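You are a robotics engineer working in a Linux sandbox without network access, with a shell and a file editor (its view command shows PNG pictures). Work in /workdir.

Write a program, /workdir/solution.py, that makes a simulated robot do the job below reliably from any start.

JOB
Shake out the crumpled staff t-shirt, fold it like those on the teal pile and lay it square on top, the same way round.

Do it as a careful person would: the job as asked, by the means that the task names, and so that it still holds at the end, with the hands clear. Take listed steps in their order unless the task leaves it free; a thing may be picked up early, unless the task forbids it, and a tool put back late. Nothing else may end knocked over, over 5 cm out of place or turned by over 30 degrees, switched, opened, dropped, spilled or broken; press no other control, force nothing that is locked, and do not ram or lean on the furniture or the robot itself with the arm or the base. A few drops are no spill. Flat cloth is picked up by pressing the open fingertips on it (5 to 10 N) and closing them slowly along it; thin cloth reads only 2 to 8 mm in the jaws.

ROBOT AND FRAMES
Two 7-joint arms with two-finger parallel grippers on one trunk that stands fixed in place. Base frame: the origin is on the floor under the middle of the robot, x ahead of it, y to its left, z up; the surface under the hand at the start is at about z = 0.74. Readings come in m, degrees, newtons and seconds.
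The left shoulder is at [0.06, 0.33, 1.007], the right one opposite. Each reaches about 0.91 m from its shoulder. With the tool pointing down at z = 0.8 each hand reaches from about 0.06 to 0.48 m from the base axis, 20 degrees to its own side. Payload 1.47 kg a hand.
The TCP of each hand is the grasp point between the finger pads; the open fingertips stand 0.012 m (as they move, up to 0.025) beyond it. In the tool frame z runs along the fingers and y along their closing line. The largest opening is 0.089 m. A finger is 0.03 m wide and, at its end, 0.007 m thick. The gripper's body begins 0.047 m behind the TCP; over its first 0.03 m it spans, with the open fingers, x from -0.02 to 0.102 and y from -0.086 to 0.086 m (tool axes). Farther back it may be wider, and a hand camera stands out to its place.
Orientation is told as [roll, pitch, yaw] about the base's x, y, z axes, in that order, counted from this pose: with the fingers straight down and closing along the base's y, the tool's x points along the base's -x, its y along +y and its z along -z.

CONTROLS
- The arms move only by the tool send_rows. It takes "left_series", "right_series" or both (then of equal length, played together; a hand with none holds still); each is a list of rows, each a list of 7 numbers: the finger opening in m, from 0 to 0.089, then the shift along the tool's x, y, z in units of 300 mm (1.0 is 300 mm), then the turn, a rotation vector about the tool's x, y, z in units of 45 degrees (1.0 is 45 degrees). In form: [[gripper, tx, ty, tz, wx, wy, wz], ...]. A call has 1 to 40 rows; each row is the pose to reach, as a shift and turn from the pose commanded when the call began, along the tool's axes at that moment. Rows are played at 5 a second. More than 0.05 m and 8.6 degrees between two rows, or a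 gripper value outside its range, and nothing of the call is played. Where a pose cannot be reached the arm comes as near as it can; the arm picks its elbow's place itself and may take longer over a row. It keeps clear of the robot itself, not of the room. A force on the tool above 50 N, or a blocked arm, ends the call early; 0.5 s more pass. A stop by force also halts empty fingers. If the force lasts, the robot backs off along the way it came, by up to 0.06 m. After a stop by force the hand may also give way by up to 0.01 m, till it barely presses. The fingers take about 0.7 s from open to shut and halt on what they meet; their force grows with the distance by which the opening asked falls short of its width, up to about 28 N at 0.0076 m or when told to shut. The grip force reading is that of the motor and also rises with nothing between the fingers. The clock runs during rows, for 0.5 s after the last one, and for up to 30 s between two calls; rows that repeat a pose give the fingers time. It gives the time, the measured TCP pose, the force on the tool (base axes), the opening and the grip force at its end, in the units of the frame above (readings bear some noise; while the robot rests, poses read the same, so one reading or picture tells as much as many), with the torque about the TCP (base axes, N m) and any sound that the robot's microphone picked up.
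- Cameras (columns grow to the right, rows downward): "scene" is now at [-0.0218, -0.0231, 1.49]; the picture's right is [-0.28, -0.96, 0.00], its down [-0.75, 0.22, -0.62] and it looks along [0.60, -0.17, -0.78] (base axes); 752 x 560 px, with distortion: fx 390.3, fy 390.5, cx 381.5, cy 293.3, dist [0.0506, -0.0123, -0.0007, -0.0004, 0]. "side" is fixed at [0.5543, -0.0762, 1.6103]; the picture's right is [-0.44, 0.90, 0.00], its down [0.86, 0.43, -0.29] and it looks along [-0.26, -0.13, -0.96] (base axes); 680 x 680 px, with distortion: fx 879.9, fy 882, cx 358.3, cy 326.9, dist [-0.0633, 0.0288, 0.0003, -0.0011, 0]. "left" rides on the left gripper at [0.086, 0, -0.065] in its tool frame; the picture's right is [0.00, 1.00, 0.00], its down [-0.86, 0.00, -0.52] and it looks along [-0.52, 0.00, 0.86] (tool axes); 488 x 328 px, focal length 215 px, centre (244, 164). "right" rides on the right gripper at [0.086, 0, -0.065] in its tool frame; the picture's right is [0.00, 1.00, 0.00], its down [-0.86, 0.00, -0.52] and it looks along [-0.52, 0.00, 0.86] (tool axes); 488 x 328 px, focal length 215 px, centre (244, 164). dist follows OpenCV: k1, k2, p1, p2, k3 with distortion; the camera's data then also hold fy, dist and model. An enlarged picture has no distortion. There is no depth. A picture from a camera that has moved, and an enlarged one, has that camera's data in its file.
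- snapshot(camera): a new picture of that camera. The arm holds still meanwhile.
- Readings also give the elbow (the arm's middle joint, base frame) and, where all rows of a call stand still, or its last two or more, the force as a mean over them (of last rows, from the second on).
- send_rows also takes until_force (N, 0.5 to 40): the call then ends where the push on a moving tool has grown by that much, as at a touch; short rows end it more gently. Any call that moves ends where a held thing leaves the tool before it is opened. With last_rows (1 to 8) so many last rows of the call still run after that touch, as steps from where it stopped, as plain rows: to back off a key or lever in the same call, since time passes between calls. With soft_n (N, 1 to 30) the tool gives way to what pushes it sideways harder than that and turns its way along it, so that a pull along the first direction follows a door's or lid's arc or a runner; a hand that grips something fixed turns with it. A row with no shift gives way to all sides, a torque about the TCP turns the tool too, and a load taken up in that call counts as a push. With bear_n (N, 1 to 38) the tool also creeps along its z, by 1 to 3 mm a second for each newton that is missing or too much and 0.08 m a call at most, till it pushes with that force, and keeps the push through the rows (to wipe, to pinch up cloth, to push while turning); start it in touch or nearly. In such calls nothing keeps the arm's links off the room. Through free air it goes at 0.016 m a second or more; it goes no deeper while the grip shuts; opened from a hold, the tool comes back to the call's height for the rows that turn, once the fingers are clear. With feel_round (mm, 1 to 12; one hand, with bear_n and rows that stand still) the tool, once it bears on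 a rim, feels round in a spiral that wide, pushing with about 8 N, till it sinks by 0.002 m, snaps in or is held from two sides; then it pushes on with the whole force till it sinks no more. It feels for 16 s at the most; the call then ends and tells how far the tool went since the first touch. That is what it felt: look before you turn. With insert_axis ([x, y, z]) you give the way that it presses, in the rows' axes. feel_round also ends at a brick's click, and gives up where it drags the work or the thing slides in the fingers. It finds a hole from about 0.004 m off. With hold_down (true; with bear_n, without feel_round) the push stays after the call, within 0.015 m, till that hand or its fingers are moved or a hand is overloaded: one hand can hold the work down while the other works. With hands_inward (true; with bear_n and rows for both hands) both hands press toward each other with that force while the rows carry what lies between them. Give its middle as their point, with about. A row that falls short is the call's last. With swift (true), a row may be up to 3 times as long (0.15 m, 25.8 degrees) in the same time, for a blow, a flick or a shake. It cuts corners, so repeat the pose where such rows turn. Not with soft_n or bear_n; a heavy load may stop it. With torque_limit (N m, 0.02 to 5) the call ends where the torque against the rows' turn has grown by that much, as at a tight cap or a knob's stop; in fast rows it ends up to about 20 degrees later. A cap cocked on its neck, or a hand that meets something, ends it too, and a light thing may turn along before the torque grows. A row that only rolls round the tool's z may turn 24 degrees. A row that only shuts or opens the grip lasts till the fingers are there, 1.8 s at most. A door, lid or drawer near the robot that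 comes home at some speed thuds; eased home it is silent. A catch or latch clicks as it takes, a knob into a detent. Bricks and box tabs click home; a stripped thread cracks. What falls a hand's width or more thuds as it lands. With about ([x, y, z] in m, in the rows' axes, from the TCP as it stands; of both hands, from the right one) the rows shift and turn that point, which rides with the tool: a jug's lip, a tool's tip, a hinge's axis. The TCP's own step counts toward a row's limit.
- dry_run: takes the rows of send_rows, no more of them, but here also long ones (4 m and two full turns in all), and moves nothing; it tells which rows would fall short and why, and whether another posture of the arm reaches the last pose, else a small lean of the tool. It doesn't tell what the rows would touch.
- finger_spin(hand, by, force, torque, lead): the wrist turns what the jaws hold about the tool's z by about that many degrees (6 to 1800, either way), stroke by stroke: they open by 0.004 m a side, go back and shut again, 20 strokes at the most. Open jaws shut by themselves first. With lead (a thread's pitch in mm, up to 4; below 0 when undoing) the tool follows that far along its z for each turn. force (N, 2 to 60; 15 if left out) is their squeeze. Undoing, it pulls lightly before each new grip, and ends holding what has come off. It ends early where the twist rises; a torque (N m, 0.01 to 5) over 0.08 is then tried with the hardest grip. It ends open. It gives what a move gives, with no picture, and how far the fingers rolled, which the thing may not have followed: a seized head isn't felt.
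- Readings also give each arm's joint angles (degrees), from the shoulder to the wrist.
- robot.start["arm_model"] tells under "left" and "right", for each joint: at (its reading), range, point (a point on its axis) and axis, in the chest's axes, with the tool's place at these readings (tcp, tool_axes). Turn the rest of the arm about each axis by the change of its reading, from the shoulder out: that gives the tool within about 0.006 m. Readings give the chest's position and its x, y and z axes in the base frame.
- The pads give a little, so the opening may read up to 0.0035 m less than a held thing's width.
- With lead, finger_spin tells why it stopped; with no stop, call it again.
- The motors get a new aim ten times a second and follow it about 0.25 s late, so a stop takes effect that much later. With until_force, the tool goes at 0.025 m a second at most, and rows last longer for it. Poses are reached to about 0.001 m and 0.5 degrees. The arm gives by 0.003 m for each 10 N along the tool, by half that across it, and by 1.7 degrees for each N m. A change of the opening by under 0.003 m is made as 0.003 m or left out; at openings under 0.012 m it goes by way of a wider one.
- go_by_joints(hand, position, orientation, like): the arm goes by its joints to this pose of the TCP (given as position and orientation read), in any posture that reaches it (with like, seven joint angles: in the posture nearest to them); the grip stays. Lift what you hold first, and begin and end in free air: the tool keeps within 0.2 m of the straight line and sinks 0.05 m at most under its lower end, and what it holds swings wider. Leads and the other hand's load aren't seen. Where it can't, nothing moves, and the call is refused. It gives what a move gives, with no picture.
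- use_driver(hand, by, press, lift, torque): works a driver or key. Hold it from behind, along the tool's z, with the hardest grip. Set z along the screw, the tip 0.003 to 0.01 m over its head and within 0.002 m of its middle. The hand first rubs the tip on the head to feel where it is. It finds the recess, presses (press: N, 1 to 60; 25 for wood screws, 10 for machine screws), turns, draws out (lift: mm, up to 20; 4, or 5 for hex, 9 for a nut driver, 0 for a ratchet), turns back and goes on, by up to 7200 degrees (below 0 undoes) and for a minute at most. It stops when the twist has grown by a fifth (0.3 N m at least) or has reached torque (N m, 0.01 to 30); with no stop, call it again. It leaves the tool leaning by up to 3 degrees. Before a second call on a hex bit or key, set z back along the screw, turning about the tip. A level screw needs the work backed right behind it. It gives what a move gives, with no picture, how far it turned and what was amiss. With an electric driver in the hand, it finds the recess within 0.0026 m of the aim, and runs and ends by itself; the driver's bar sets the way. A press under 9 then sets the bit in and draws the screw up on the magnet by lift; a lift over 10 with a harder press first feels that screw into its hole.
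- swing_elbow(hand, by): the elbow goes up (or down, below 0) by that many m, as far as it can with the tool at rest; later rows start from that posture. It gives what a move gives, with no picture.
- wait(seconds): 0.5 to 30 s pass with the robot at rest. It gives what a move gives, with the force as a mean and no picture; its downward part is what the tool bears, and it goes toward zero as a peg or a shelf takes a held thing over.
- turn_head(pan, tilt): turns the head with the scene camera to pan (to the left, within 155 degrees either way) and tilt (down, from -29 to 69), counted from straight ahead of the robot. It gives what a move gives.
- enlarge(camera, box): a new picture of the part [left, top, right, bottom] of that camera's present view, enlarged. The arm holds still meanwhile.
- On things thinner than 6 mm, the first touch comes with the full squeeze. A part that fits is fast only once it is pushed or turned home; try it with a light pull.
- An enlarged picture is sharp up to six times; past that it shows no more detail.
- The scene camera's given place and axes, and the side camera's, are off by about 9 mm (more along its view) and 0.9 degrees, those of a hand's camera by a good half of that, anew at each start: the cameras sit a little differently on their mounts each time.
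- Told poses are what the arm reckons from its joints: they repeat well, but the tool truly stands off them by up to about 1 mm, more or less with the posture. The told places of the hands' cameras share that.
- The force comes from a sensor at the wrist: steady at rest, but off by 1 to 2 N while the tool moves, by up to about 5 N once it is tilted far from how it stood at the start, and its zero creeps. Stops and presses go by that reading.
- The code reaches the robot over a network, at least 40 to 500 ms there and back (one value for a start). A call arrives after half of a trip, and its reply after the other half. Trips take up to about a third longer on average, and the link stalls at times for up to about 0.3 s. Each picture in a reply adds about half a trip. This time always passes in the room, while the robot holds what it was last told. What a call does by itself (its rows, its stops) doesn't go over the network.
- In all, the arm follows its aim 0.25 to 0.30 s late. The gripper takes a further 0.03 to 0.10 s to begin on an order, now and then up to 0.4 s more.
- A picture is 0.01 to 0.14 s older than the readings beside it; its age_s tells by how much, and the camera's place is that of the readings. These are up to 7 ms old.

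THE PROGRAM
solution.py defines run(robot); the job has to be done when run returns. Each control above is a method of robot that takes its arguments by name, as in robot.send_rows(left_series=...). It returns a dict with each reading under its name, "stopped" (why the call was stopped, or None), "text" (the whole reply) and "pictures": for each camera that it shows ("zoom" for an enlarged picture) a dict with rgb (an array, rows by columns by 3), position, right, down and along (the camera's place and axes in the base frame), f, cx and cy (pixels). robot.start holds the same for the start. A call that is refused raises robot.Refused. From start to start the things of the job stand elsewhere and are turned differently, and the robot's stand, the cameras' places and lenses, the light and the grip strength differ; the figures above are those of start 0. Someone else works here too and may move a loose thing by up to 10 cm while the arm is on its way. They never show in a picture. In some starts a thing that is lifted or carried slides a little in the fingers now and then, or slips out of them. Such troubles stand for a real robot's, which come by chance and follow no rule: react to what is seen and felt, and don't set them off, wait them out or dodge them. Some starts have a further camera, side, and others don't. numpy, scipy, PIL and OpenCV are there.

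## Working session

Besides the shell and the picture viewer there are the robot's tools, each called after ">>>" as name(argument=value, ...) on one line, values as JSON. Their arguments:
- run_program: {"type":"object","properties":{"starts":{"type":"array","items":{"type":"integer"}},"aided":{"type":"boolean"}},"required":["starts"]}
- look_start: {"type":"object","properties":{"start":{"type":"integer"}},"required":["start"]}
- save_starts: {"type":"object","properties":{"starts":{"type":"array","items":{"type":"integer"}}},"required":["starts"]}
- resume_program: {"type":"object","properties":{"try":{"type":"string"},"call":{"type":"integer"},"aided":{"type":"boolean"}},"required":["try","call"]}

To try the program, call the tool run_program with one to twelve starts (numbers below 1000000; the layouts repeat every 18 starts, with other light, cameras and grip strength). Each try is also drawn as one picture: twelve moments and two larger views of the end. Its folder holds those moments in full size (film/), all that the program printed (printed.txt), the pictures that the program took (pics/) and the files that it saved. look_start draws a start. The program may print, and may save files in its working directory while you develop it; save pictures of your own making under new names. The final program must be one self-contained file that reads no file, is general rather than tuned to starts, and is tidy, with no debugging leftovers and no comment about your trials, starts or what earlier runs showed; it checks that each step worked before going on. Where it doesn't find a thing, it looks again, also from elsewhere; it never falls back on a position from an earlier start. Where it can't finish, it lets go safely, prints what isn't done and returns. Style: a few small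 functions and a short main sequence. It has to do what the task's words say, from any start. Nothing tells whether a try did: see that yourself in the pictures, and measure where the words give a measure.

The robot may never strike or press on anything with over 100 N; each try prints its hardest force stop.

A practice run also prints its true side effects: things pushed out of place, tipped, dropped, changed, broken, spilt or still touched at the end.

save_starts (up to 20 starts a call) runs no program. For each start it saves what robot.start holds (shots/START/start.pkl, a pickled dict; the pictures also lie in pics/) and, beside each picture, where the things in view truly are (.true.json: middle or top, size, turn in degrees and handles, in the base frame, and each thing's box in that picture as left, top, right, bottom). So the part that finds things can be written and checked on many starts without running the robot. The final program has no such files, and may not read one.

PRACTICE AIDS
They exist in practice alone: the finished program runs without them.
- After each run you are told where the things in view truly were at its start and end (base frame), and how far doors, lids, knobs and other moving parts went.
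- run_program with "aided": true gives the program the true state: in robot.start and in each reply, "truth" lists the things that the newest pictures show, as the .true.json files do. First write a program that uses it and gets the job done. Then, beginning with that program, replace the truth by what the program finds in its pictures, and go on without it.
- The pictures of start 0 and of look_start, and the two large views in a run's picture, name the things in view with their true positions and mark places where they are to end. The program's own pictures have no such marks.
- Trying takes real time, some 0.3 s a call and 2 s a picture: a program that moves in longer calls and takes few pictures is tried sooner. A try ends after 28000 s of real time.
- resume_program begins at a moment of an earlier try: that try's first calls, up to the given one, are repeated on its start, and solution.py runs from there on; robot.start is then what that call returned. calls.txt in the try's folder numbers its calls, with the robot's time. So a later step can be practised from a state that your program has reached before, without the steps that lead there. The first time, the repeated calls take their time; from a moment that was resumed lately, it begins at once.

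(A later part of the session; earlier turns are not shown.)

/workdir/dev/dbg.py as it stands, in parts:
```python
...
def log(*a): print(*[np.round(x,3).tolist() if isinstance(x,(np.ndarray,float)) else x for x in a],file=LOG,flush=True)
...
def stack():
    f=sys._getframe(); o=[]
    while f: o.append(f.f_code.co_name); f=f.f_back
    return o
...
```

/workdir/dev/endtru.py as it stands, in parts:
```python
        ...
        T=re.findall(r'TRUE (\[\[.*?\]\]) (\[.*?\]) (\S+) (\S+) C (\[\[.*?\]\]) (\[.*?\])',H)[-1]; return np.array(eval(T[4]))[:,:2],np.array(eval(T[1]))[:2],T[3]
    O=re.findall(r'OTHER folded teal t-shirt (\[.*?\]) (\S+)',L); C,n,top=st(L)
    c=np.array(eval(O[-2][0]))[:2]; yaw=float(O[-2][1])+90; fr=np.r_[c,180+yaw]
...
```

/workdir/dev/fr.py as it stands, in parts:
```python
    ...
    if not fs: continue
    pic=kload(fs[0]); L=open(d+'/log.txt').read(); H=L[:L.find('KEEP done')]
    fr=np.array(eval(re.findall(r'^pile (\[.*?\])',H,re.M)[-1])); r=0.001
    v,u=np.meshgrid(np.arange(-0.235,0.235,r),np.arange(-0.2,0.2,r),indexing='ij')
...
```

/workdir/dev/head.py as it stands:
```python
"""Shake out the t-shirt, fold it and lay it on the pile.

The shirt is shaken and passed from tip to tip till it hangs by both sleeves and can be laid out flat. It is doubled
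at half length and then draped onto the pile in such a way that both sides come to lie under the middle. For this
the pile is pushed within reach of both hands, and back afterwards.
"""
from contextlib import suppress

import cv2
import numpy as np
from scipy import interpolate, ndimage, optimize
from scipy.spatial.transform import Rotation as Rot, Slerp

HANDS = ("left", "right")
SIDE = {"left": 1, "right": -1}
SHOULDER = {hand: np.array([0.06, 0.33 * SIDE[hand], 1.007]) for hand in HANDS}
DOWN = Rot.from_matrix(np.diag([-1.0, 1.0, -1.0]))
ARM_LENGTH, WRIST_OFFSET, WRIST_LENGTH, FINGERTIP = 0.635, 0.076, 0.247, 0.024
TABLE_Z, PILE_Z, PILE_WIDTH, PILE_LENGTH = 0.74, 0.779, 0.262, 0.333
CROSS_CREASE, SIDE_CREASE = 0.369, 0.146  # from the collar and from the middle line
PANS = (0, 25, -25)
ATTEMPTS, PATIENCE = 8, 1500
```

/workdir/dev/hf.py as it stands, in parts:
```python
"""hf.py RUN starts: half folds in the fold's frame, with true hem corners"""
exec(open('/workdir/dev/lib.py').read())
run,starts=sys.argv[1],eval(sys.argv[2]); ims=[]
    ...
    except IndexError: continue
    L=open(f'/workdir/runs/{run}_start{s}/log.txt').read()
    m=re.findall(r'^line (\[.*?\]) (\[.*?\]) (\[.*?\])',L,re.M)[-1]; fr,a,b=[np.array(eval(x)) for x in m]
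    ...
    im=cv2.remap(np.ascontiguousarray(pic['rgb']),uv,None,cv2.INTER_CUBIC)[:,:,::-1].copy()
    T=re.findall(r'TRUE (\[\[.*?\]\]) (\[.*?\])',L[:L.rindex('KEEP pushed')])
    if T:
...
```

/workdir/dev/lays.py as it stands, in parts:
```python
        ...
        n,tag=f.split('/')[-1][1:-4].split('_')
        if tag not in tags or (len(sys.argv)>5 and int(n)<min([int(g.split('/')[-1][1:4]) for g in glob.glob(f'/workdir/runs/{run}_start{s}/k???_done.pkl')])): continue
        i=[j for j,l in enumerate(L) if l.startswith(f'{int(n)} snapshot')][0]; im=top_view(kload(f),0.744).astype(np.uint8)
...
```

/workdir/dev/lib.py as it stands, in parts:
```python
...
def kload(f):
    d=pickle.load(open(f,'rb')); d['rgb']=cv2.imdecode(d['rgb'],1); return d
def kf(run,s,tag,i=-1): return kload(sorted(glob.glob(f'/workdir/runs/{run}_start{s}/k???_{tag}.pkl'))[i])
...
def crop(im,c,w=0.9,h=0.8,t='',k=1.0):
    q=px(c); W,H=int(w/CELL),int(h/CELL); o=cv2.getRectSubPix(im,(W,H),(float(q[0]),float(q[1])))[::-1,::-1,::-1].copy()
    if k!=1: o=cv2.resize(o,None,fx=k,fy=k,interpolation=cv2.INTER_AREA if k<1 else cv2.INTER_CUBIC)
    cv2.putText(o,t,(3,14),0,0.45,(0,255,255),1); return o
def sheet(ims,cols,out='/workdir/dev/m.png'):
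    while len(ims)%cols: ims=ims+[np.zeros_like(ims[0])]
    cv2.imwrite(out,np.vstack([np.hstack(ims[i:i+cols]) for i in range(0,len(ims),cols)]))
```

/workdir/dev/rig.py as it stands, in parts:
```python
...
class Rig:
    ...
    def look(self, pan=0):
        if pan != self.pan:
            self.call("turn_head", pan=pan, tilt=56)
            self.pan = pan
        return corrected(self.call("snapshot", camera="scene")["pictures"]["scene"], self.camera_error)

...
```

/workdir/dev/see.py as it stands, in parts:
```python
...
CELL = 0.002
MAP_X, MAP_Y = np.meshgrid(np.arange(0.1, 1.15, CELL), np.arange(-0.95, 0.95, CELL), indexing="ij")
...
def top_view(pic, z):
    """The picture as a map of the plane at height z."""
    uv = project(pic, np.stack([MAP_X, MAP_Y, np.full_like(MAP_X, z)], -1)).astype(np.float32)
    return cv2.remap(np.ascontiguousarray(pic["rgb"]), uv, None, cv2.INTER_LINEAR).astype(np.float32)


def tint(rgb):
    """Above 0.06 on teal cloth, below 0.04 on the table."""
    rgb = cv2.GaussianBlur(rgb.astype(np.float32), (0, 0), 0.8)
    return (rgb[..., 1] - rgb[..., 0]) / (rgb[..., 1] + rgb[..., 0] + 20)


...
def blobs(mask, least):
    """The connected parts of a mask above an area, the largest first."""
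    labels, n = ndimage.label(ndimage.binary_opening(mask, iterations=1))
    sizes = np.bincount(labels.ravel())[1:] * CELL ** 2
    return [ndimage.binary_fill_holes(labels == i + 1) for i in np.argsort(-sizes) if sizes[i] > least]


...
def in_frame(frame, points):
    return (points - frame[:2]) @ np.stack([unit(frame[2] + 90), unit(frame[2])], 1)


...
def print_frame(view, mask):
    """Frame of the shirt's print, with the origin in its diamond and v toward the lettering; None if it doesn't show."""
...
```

View /workdir/dev/m.png

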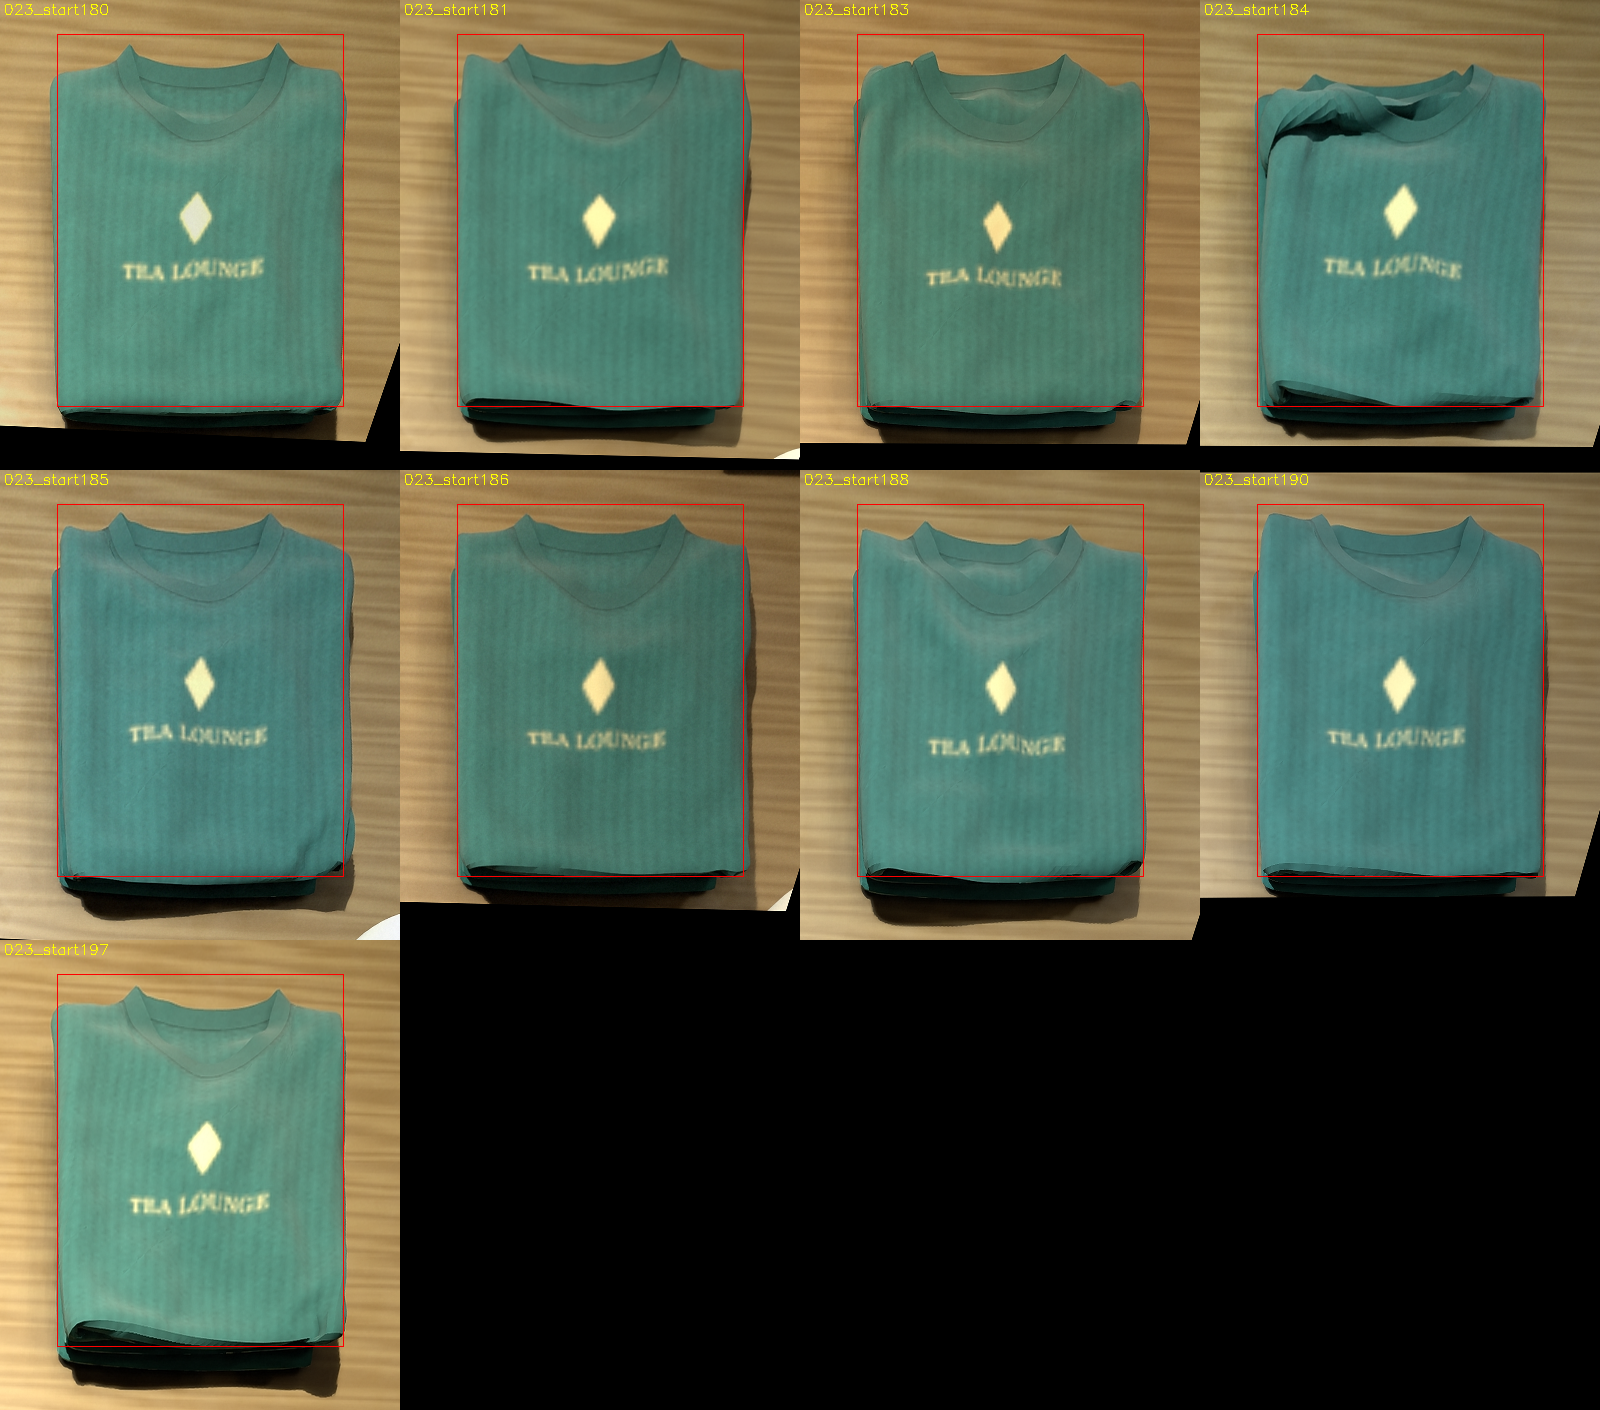

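```bash
cd /workdir
cat > /tmp/w/pf.py <<'E'
exec(open('/workdir/dev/lib.py').read())
R=[]
for d in sorted(glob.glob('/workdir/runs/02[23]_*')+glob.glob('/workdir/runs/018_*')):
    L=open(d+'/log.txt').read()
    i=L.find('KEEP done')
    if i<0: continue
    H=L[:i]; fr=np.array(eval(re.findall(r'^pile (\[.*?\])',H,re.M)[-1])); j=H.rfind('KEEP pushed'); 
    O=re.findall(r'OTHER folded teal t-shirt (\[.*?\]) (\S+)',H[H.rfind('snapshot',0,j):j])
    if len(O)<2: continue
    o=[np.r_[in_frame(fr,np.array(eval(c))[:2])*(1000,-1000),float(y)+90-(fr[2]-180)] for c,y in O[:2]]
    R.append(np.r_[o[0],o[1]]); print(d[-12:],np.round(fr,3),R[-1].round(1))
print(np.mean(R,0).round(1),np.std(R,0).round(1))
E
python3 /tmp/w/pf.py; cat dev/hf.py
```

```text
nan nan
"""hf.py RUN starts: half folds in the fold's frame, with true hem corners"""
exec(open('/workdir/dev/lib.py').read())
run,starts=sys.argv[1],eval(sys.argv[2]); ims=[]
for s in starts:
    try: pic=kf(run,s,'pushed')
    except IndexError: continue
    L=open(f'/workdir/runs/{run}_start{s}/log.txt').read()
    m=re.findall(r'^line (\[.*?\]) (\[.*?\]) (\[.*?\])',L,re.M)[-1]; fr,a,b=[np.array(eval(x)) for x in m]
    v0=in_frame(fr,a)[1]; r=0.0015
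    v,u=np.meshgrid(np.arange(v0-0.4,v0+0.03,r),np.arange(-0.39,0.39,r),indexing='ij')
    P=on_table(fr,np.stack([u,v],-1)); uv=project(pic,np.concatenate([P,np.full(P.shape[:2]+(1,),0.746)],-1)).astype(np.float32)
    im=cv2.remap(np.ascontiguousarray(pic['rgb']),uv,None,cv2.INTER_CUBIC)[:,:,::-1].copy()
    T=re.findall(r'TRUE (\[\[.*?\]\]) (\[.*?\])',L[:L.rindex('KEEP pushed')])
    if T:
        q=in_frame(fr,np.array(eval(T[-1][0])+[eval(T[-1][1])])[:,:2]); print(s,'hem L,R',np.round(v0-q[:2,1],3),'neck',round(v0-q[4,1],3),'B',round(np.linalg.norm(a-b),3),'u',np.round(q[[0,1,4],0],3))
        for p in q: cv2.circle(im,(int((p[0]+0.39)/r),int((p[1]-v0+0.4)/r)),2,(0,0,255),-1)
    cv2.putText(im,str(s),(3,14),0,0.5,(0,255,255),1); ims.append(im)
sheet(ims,3)
numpy/_core/fromnumeric.py:3860: RuntimeWarning: Mean of empty slice.
  return _methods._mean(a, axis=axis, dtype=dtype,
numpy/_core/_methods.py:144: RuntimeWarning: invalid value encountered in scalar divide
  ret = ret.dtype.type(ret / rcount)
numpy/_core/_methods.py:222: RuntimeWarning: Degrees of freedom <= 0 for slice
  ret = _var(a, axis=axis, dtype=dtype, out=out, ddof=ddof,
numpy/_core/_methods.py:180: RuntimeWarning: invalid value encountered in divide
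  arrmean = um.true_divide(arrmean, div, out=arrmean,
numpy/_core/_methods.py:214: RuntimeWarning: invalid value encountered in scalar divide
  ret = ret.dtype.type(ret / rcount)
```

```bash
cd /workdir; cat > /tmp/w/h2.py <<'E'
exec(open('/workdir/dev/lib.py').read())
ims=[]
for d in sorted(glob.glob('/workdir/runs/02[23]_*')):
    dn=sorted(glob.glob(d+'/k???_done.pkl'))
    if not dn: continue
    f=[f for f in sorted(glob.glob(d+'/k???_pushed.pkl')) if f<dn[0]][-1]; pic=kload(f); v=top_view(pic,0.746)
    L=open(d+'/log.txt').read(); H=L[:L.find('KEEP done')]; py=eval(re.findall(r'^pile (\[.*?\])',H,re.M)[-1])[1]
    mask=blobs((tint(v)>0.06)&(MAP_Y>py+0.146),0.005)[0]; fr=print_frame(v,mask)
    ims.append(crop(np.clip(v*1.25,0,255).astype(np.uint8),fr[:2],0.72,0.44,d[-12:],1.2))
sheet(ims,4)
E
python3 /tmp/w/h2.py
```

```text
(no output)
```

View /workdir/dev/m.png

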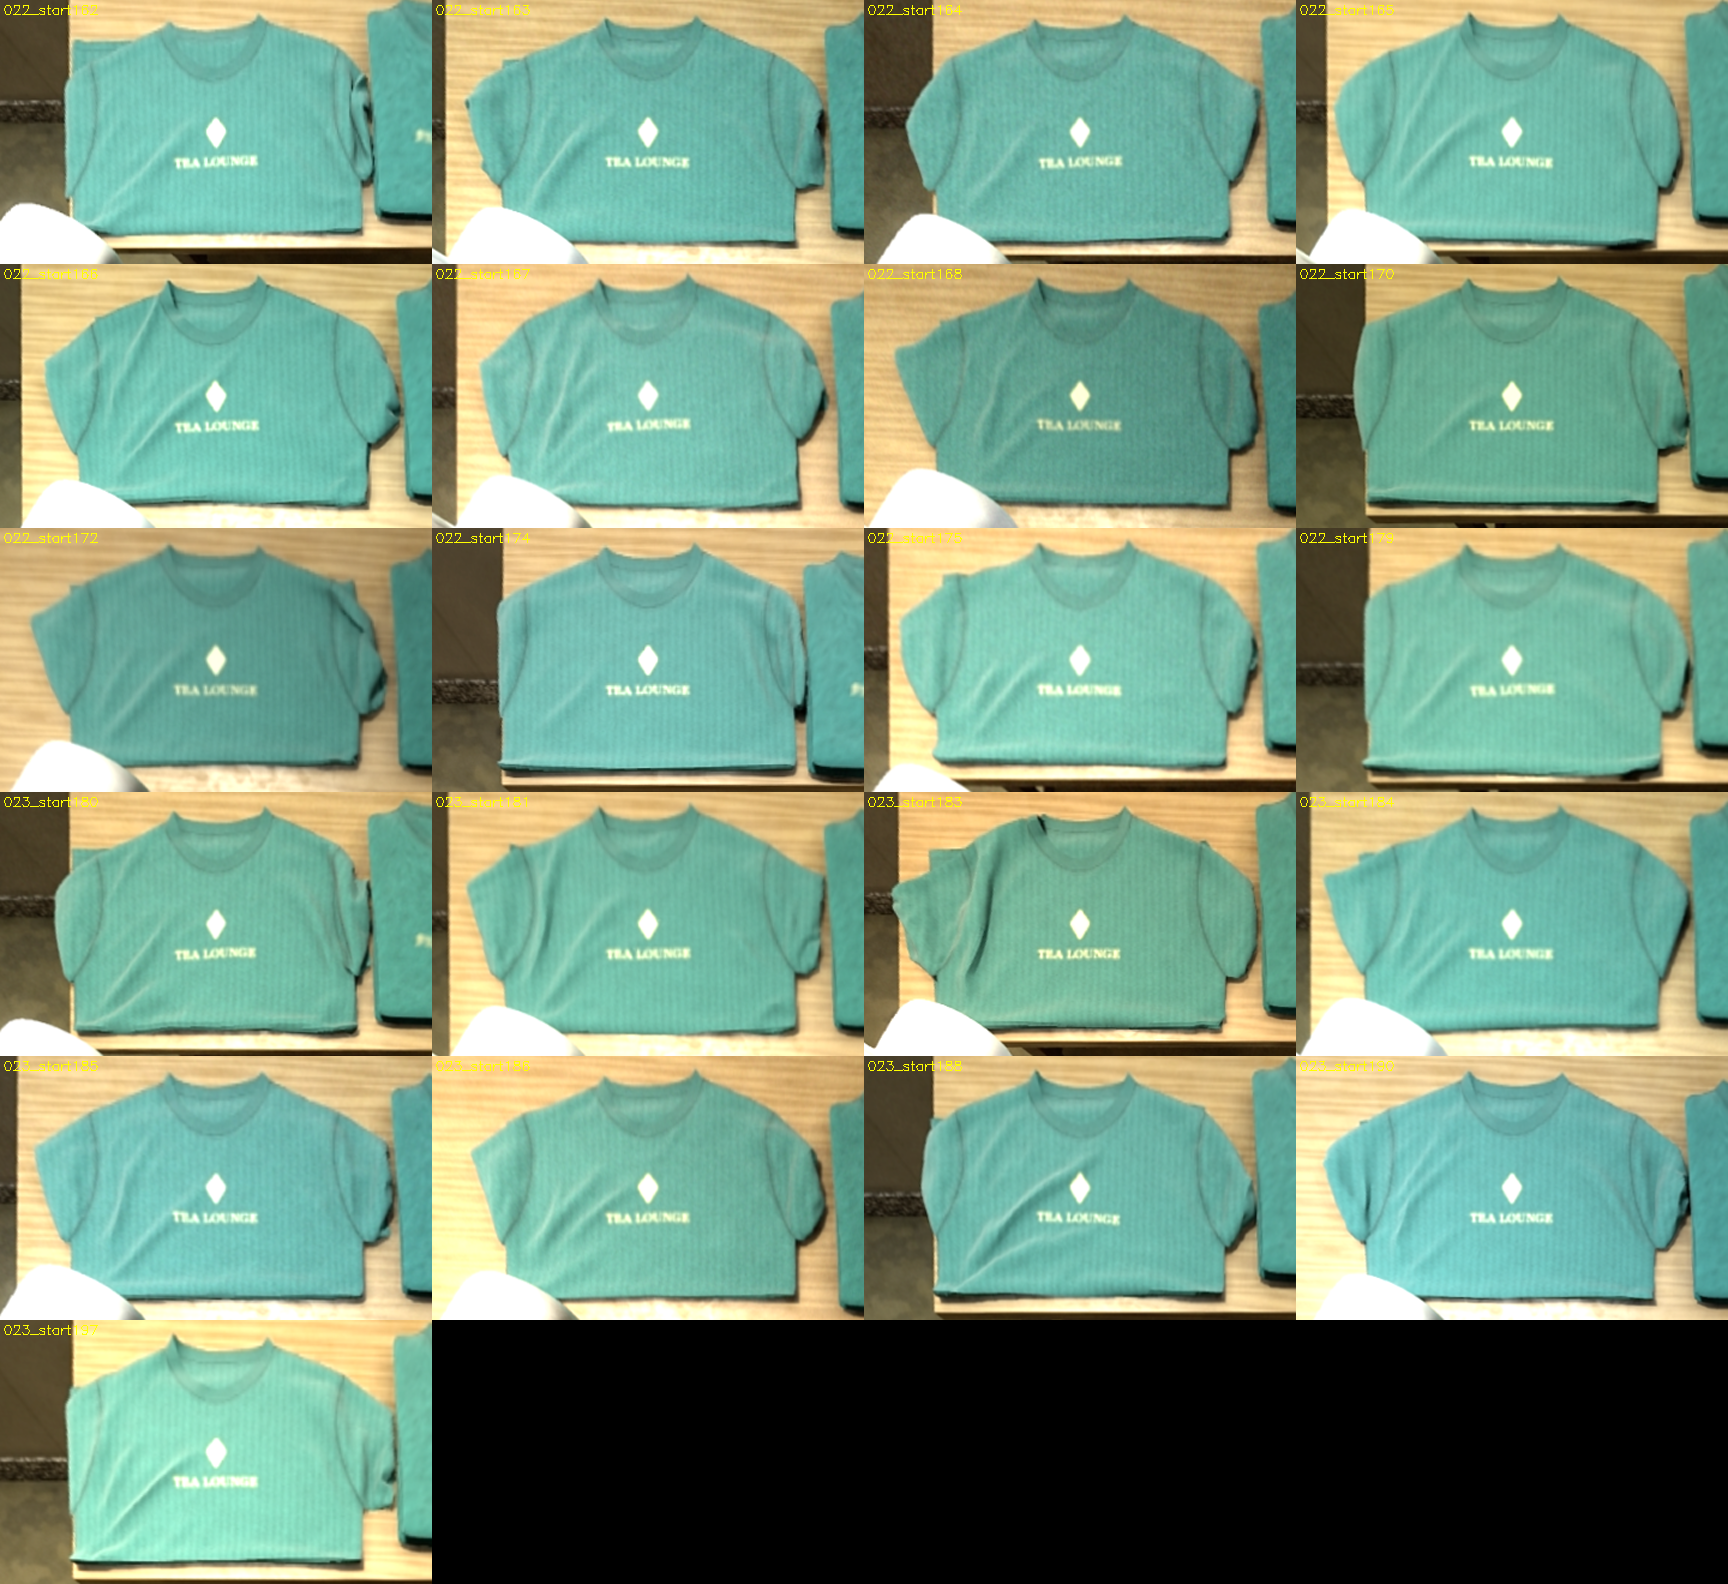

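```bash
cd /workdir; cat > /tmp/w/wr.py <<'E'
exec(open('/workdir/dev/lib.py').read())
for d in sorted(glob.glob('/workdir/runs/02[23]_*')+glob.glob('/workdir/runs/018_*')):
  L=open(d+'/log.txt').read()
  for f,m in zip(sorted(glob.glob(d+'/k???_dz.pkl')),re.finditer('KEEP done',L)):
    pic=kload(f); fr=np.array(eval(re.findall(r'^pile (\[.*?\])',L[:m.start()],re.M)[-1]))
    v=top_view(pic,0.795); mask=blobs(tint(v)>0.06,0.01)[0]
    g=v[...,1]; out=[]
    uv=in_frame(fr,np.stack([MAP_X,MAP_Y],-1)); 
    for lim in (0.14,0.155):
        inner=ndimage.binary_erosion(mask,iterations=2)&(abs(uv[...,0])<0.135)&(uv[...,1]<lim)
        r=g[inner]/np.median(g[inner]); out.append([round((r<t).sum()*CELL**2*1e4,1) for t in (0.5,0.6,0.7)])
    print(d[-12:],np.array(out).tolist())
E
python3 /tmp/w/wr.py; grep -n "OTHER" runs/023_start185/log.txt | tail -22 | cut -c1-100; ls runs/023_start184/film
```

```text
018_start144 [[0.0, 0.0, 2.4], [0.0, 0.0, 2.4]]
018_start148 [[0.4, 4.2, 7.8], [0.4, 4.2, 7.8]]
018_start150 [[2.0, 7.5, 16.5], [2.0, 7.5, 16.5]]
018_start151 [[1.8, 4.3, 6.5], [1.8, 4.3, 6.5]]
018_start152 [[0.7, 3.5, 7.6], [0.7, 3.5, 7.6]]
018_start153 [[2.5, 5.4, 12.1], [2.7, 7.4, 15.1]]
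018_start154 [[4.2, 5.3, 7.4], [4.2, 5.3, 7.4]]
018_start155 [[0.0, 0.0, 0.3], [0.0, 0.0, 0.3]]
018_start158 [[0.0, 0.0, 0.2], [0.0, 0.0, 0.2]]
018_start159 [[2.4, 4.0, 5.8], [2.4, 4.0, 5.8]]
018_start160 [[0.0, 0.0, 1.0], [0.0, 0.0, 1.0]]
018_start161 [[0.2, 0.9, 3.4], [0.2, 0.9, 3.4]]
022_start162 [[0.0, 0.0, 0.0], [0.0, 0.0, 0.0]]
022_start163 [[4.0, 5.0, 7.1], [4.0, 5.0, 7.1]]
022_start164 [[0.0, 0.0, 0.1], [0.0, 0.0, 0.1]]
022_start165 [[0.0, 0.0, 0.3], [0.0, 0.0, 0.3]]
022_start165 [[7.7, 9.7, 13.7], [13.6, 16.6, 20.7]]
022_start166 [[0.0, 0.0, 1.2], [0.0, 0.0, 1.2]]
022_start167 [[0.0, 0.0, 0.4], [0.0, 0.0, 0.5]]
022_start168 [[0.0, 0.3, 1.4], [0.0, 0.4, 1.4]]
022_start170 [[0.0, 0.0, 0.5], [0.0, 0.0, 0.5]]
022_start170 [[0.0, 0.0, 0.4], [0.0, 0.0, 0.7]]
022_start172 [[0.0, 0.0, 0.1], [0.0, 0.0, 0.1]]
022_start174 [[0.0, 0.0, 0.2], [0.2, 0.3, 0.6]]
022_start175 [[0.0, 0.0, 0.3], [0.0, 0.0, 0.3]]
022_start179 [[0.1, 0.2, 0.4], [0.1, 0.2, 0.4]]
023_start180 [[0.0, 0.0, 0.3], [0.0, 0.0, 0.3]]
023_start181 [[0.0, 0.0, 0.4], [0.0, 0.0, 0.4]]
023_start183 [[0.0, 0.0, 0.6], [0.0, 0.0, 0.6]]
023_start184 [[22.4, 27.1, 33.8], [23.0, 28.0, 35.8]]
023_start185 [[0.0, 0.0, 0.2], [0.0, 0.0, 0.2]]
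023_start186 [[0.0, 0.0, 0.1], [0.0, 0.0, 0.1]]
023_start188 [[0.0, 0.0, 0.1], [0.0, 0.0, 0.1]]
023_start190 [[0.0, 0.0, 0.5], [0.0, 0.0, 0.5]]
023_start197 [[0.0, 0.0, 0.2], [2.0, 2.2, 3.0]]
60:   OTHER folded teal t-shirt [0.425, -0.424, 0.769] -89.0
61:   OTHER folded teal t-shirt [0.431, -0.432, 0.749] -91.0
67:   OTHER folded teal t-shirt [0.425, -0.424, 0.769] -89.0
68:   OTHER folded teal t-shirt [0.431, -0.432, 0.749] -91.0
94:   OTHER folded teal t-shirt [0.425, -0.424, 0.769] -89.0
95:   OTHER folded teal t-shirt [0.431, -0.432, 0.749] -91.0
108:   OTHER folded teal t-shirt [0.425, -0.424, 0.769] -89.0
109:   OTHER folded teal t-shirt [0.431, -0.432, 0.749] -91.0
129:   OTHER folded teal t-shirt [0.425, -0.424, 0.769] -89.0
130:   OTHER folded teal t-shirt [0.431, -0.432, 0.749] -91.0
137:   OTHER folded teal t-shirt [0.425, -0.424, 0.769] -89.0
138:   OTHER folded teal t-shirt [0.431, -0.432, 0.749] -91.0
159:   OTHER folded teal t-shirt [0.425, -0.424, 0.769] -89.0
160:   OTHER folded teal t-shirt [0.431, -0.432, 0.749] -91.0
166:   OTHER folded teal t-shirt [0.425, -0.424, 0.769] -89.0
167:   OTHER folded teal t-shirt [0.431, -0.432, 0.749] -91.0
187:   OTHER folded teal t-shirt [0.425, -0.424, 0.769] -89.0
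188:   OTHER folded teal t-shirt [0.431, -0.432, 0.749] -91.0
239:   OTHER folded teal t-shirt [0.422, -0.434, 0.769] -89.0
240:   OTHER folded teal t-shirt [0.431, -0.433, 0.749] -91.0
245:   OTHER folded teal t-shirt [0.422, -0.434, 0.769] -89.0
246:   OTHER folded teal t-shirt [0.431, -0.433, 0.749] -91.0
00_0s.png
01_23s.png
02_72s.png
03_100s.png
04_147s.png
05_190s.png
06_248s.png
07_345s.png
08_371s.png
09_412s.png
10_465s.png
11_488s.png
```

```bash
cd /workdir; cat > /tmp/w/b.py <<'E'
exec(open('/workdir/dev/lib.py').read())
ims=[cv2.resize(np.clip(kf(r,s,'dz',i)['rgb']*1.3,0,255).astype(np.uint8)[:,:,::-1],(752,560)) for r,s,i in (('022',163,0),('022',165,1),('023',184,0),('023',197,0))]
sheet(ims,2)
E
python3 /tmp/w/b.py; awk '$1>=140 && $1<=172' runs/023_start184/log.txt | grep "^1[0-9][0-9] " | cut -c1-200; grep "^grips" runs/023_start184/log.txt | tail -2; for s in runs/023*; do echo $s $(grep "^grips" $s/log.txt | tail -2); done; grep "^grips" runs/022_start163/log.txt runs/022_start165/log.txt
```

```text
140 send_rows 390.6 r8 | l [0.22, 0.601, 1.08] F[0.5, -0.3, -0.1] o0.0488 | r [0.222, -0.599, 1.081] F[0.1, -0.6, -0.2] o0.0493  J [-30, -33, -20, 37, -69, -42]
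141 go_by_joints 392.1 r2 | l [0.22, 0.602, 1.08] F[0.3, -0.3, 0.2] o0.0488 | r [0.221, -0.599, 1.081] F[0.1, -0.1, 0.0] o0.0493  J [-59, -31, 0, 36, -69, -41]
142 go_by_joints 394.8 r3 | l [0.22, 0.601, 1.08] F[0.6, -0.3, 0.1] o0.0488 | r [0.221, -0.599, 1.082] F[0.3, -0.2, 0.1] o0.0493  J [-59, -31, 0, -59, -31, 0]
143 snapshot 394.8 r1 | l [0.22, 0.601, 1.08] F[0.6, -0.3, 0.1] o0.0488 | r [0.221, -0.599, 1.082] F[0.3, -0.2, 0.1] o0.0493  J [-59, -31, 0, -59, -31, 0]
144 send_rows 398.0 r3 | l [0.22, 0.602, 1.08] F[0.3, -0.4, 0.3] o0.0488 | r [0.396, -0.618, 0.894] F[0.1, 0.0, -0.3] o0.0887  J [-59, -31, 0, -61, -2, 20]
145 go_by_joints 400.0 r2 | l [0.22, 0.602, 1.08] F[0.3, -0.3, 0.3] o0.0488 | r [0.396, -0.617, 0.894] F[0.0, -0.2, -0.2] o0.0887  J [-59, -31, 0, -61, -2, 20]
146 send_rows 401.1 r1 | l [0.22, 0.602, 1.08] F[0.2, -0.4, 0.1] o0.0488 | r [0.396, -0.616, 0.808] F[0.2, -0.3, -0.3] o0.0887  J [-59, -31, 0, -59, 7, 19]
147 send_rows 404.7 r3 | l [0.22, 0.602, 1.08] F[0.3, -0.5, 0.2] o0.0488 | r [0.395, -0.618, 0.733] F[0.3, -0.2, -0.1] o0.0887  J [-59, -31, 0, -56, 17, 15]
148 send_rows 408.1 r8 | l [0.22, 0.601, 1.08] F[0.4, -0.2, 0.2] o0.0488 | r [0.436, -0.336, 0.733] F[-0.4, -1.5, 0.7] o0.0887  J [-59, -31, 0, -31, 9, 28]
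149 send_rows 409.7 r3 | l [0.22, 0.602, 1.08] F[0.6, -0.3, 0.2] o0.0488 | r [0.434, -0.357, 0.893] F[0.0, -0.4, -0.7] o0.0887  J [-59, -31, 0, -35, -17, 30]
150 send_rows 412.4 r2 | l [0.22, 0.601, 1.08] F[0.5, -0.3, 0.2] o0.0488 | r [0.22, -0.6, 1.081] F[0.2, -0.5, -0.2] o0.05  J [-59, -31, 0, -34, -32, -17]
151 snapshot 412.4 r1 | l [0.22, 0.601, 1.08] F[0.5, -0.3, 0.2] o0.0488 | r [0.22, -0.6, 1.081] F[0.2, -0.5, -0.2] o0.05  J [-59, -31, 0, -34, -32, -17]
152 snapshot 412.4 r1 | l [0.22, 0.601, 1.08] F[0.5, -0.3, 0.2] o0.0488 | r [0.22, -0.6, 1.081] F[0.2, -0.5, -0.2] o0.05  J [-59, -31, 0, -34, -32, -17]
153 send_rows 418.1 r8 | l [0.358, 0.11, 0.878] F[0.5, -0.3, 0.1] o0.0488 | r [0.615, 0.116, 0.875] F[-0.1, -0.3, -0.2] o0.0592  J [-38, -41, 68, 22, 54, 33]
154 go_by_joints 419.6 r2 | l [0.359, 0.11, 0.878] F[0.5, -0.3, 0.4] o0.0488 | r [0.615, 0.116, 0.876] F[0.0, -0.2, -0.1] o0.0592  J [0, -17, 36, 22, 54, 33]
155 go_by_joints 421.8 r3 | l [0.359, 0.11, 0.878] F[0.4, -0.3, 0.2] o0.0488 | r [0.615, 0.116, 0.876] F[0.0, -0.2, -0.2] o0.0592  J [0, -17, 36, 38, 50, 1]
156 send_rows 423.2 r5 | l [0.273, 0.11, 0.756] F[0.3, -0.3, 0.1] o0.0488 | r [0.529, 0.118, 0.759] F[0.3, 0.0, 1.5] o0.0592  J [3, -9, 46, 42, 46, 2]
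157 send_rows 435.2 r155 | l [0.275, 0.109, 0.745] F[-0.2, -1.4, 6.0] o0.0047 | r [0.53, 0.119, 0.747] F[0.2, 0.2, 6.7] o0.0073  J [1, -6, 47, 42, 47, 2]
158 send_rows 436.5 r15 | l [0.273, 0.109, 0.798] F[0.5, -0.2, -0.1] o0.0032 | r [0.529, 0.117, 0.793] F[0.0, 0.0, -0.7] o0.0065  J [7, -20, 41, 42, 44, 1]
159 send_rows 439.8 r29 | l [0.271, 0.109, 1.299] F[1.7, 0.1, -1.1] o0.0027 | r [0.529, 0.116, 1.296] F[-0.4, -0.4, -1.6] o0.006  J [13, -31, 2, 22, 9, 13]
160 send_rows 442.0 r26 | l [0.269, 0.11, 1.299] F[0.8, -0.2, -0.6] o0.0027 | r [0.526, 0.114, 1.301] F[-0.4, -0.2, -0.8] o0.006  J [13, -32, 2, 21, 7, 14]
161 send_rows 445.4 r31 | l [0.275, -0.271, 1.279] F[0.8, 0.0, -1.0] o0.0027 | r [0.533, -0.266, 1.278] F[-0.2, -0.2, -1.2] o0.006  J [18, -2, 44, -16, 11, -8]
162 send_rows 453.7 r93 | l [0.277, -0.306, 0.799] F[0.7, 0.5, 0.8] o0.0027 | r [0.532, -0.303, 0.799] F[-0.2, 0.3, 0.4] o0.006  J [42, 40, 30, -9, 18, -1]
163 send_rows 454.9 r14 | l [0.276, -0.306, 0.799] F[0.4, -0.7, 0.6] o0.0295 | r [0.532, -0.303, 0.799] F[0.0, -0.2, -0.1] o0.03  J [42, 40, 30, -9, 18, -1]
164 send_rows 457.9 r14 | l [0.277, 0.098, 0.999] F[0.7, 0.0, -0.1] o0.03 | r [0.531, -0.303, 1.0] F[0.2, -0.4, -0.3] o0.03  J [12, -46, 16, -10, 2, -3]
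165 send_rows 462.2 r4 | l [0.222, 0.599, 1.085] F[0.7, 0.1, 0.5] o0.05 | r [0.221, -0.6, 1.08] F[0.0, -0.2, 0.1] o0.0485  J [-17, -37, -27, -32, -33, -18]
166 go_by_joints 464.6 r3 | l [0.223, 0.598, 1.085] F[0.8, -0.3, 0.5] o0.05 | r [0.221, -0.6, 1.08] F[0.0, -0.5, -0.2] o0.0485  J [-56, -31, -1, -32, -33, -18]
167 snapshot 464.6 r1 | l [0.223, 0.598, 1.085] F[0.8, -0.3, 0.5] o0.05 | r [0.221, -0.6, 1.08] F[0.0, -0.5, -0.2] o0.0485  J [-56, -31, -1, -32, -33, -18]
168 enlarge 464.6 r1 | l [0.223, 0.598, 1.085] F[0.8, -0.3, 0.5] o0.05 | r [0.221, -0.6, 1.08] F[0.0, -0.5, -0.2] o0.0485  J [-56, -31, -1, -32, -33, -18]
169 send_rows 465.9 r1 | l [0.223, 0.598, 1.085] F[0.8, -0.3, 0.4] o0.06 | r [0.221, -0.6, 1.08] F[0.1, -0.3, -0.2] o0.0605  J [-56, -31, -1, -32, -33, -18]
170 send_rows 470.5 r4 | l [0.222, 0.599, 1.085] F[0.8, -0.2, 0.2] o0.06 | r [0.465, 0.003, 0.894] F[-0.1, -0.3, -0.1] o0.0887  J [-56, -31, -1, 16, 14, 24]
171 go_by_joints 472.5 r2 | l [0.222, 0.599, 1.085] F[0.5, -0.1, 0.4] o0.06 | r [0.464, 0.003, 0.894] F[0.1, -0.2, -0.3] o0.0887  J [-56, -31, -1, 38, 13, 1]
172 send_rows 473.6 r1 | l [0.222, 0.599, 1.085] F[0.6, -0.3, 0.5] o0.06 | r [0.466, 0.004, 0.807] F[0.0, -0.3, -0.1] o0.0887  J [-56, -31, -1, 37, 20, 1]
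grips 4.5 4.0
grips 4.7 7.3
runs/023_start180 grips 2.4 6.3 grips 7.3
runs/023_start181 grips 4.4 4.0 grips 8.1 7.2
runs/023_start182 grips 2.8 grips 6.0 4.0
runs/023_start183 grips 3.5 4.8 grips 7.7 6.4
runs/023_start184 grips 4.5 4.0 grips 4.7 7.3
runs/023_start185 grips 3.8 3.5 grips 6.1 6.7
runs/023_start186 grips 4.4 4.4 grips 3.2 6.8
runs/023_start188 grips 4.4 5.3 grips 6.8 7.3
runs/023_start190 grips 4.4 6.8 grips 7.2 7.2
runs/023_start192 grips 7.5 5.2 grips 6.1 4.3
runs/023_start193 grips 3.9 4.5 grips 4.5 6.9
runs/023_start197 grips 4.3 4.9 grips 6.7 6.7
runs/022_start163/log.txt:grips 6.8 6.8
runs/022_start165/log.txt:grips 4.3 7.2
runs/022_start165/log.txt:grips 6.0 7.7
```

View /workdir/dev/m.png

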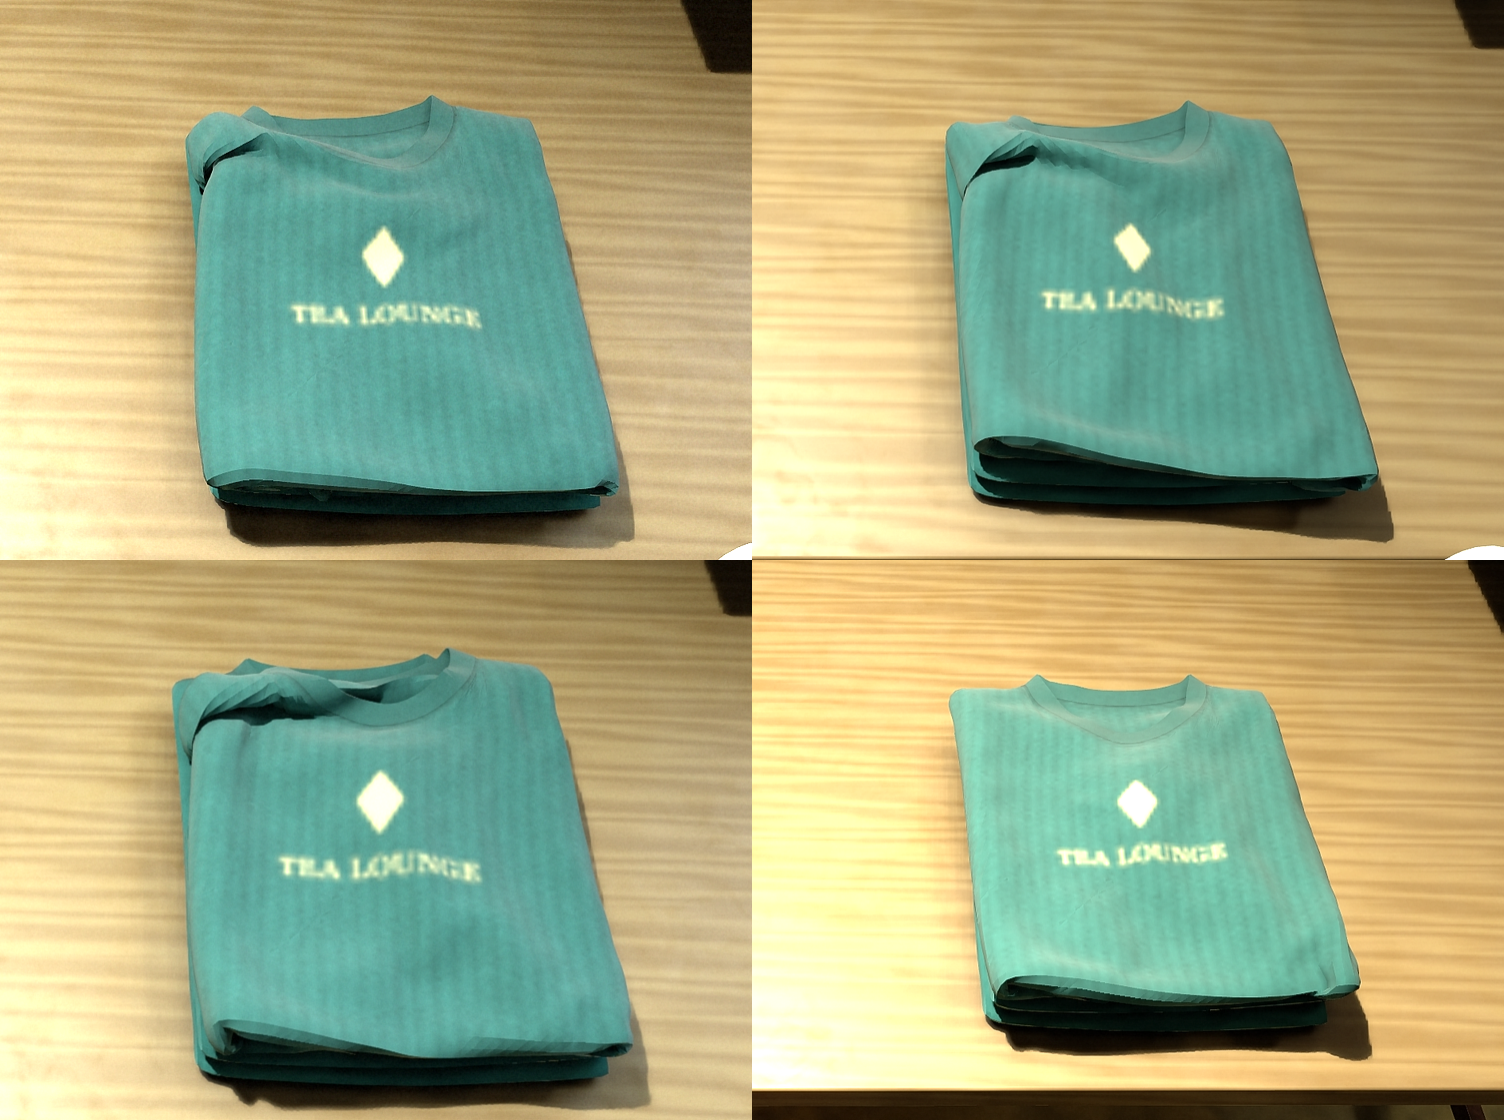

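```bash
cd /workdir; python3 dev/lays.py 023 "[182,192]" take,half 0.5
```

```text
(no output)
```

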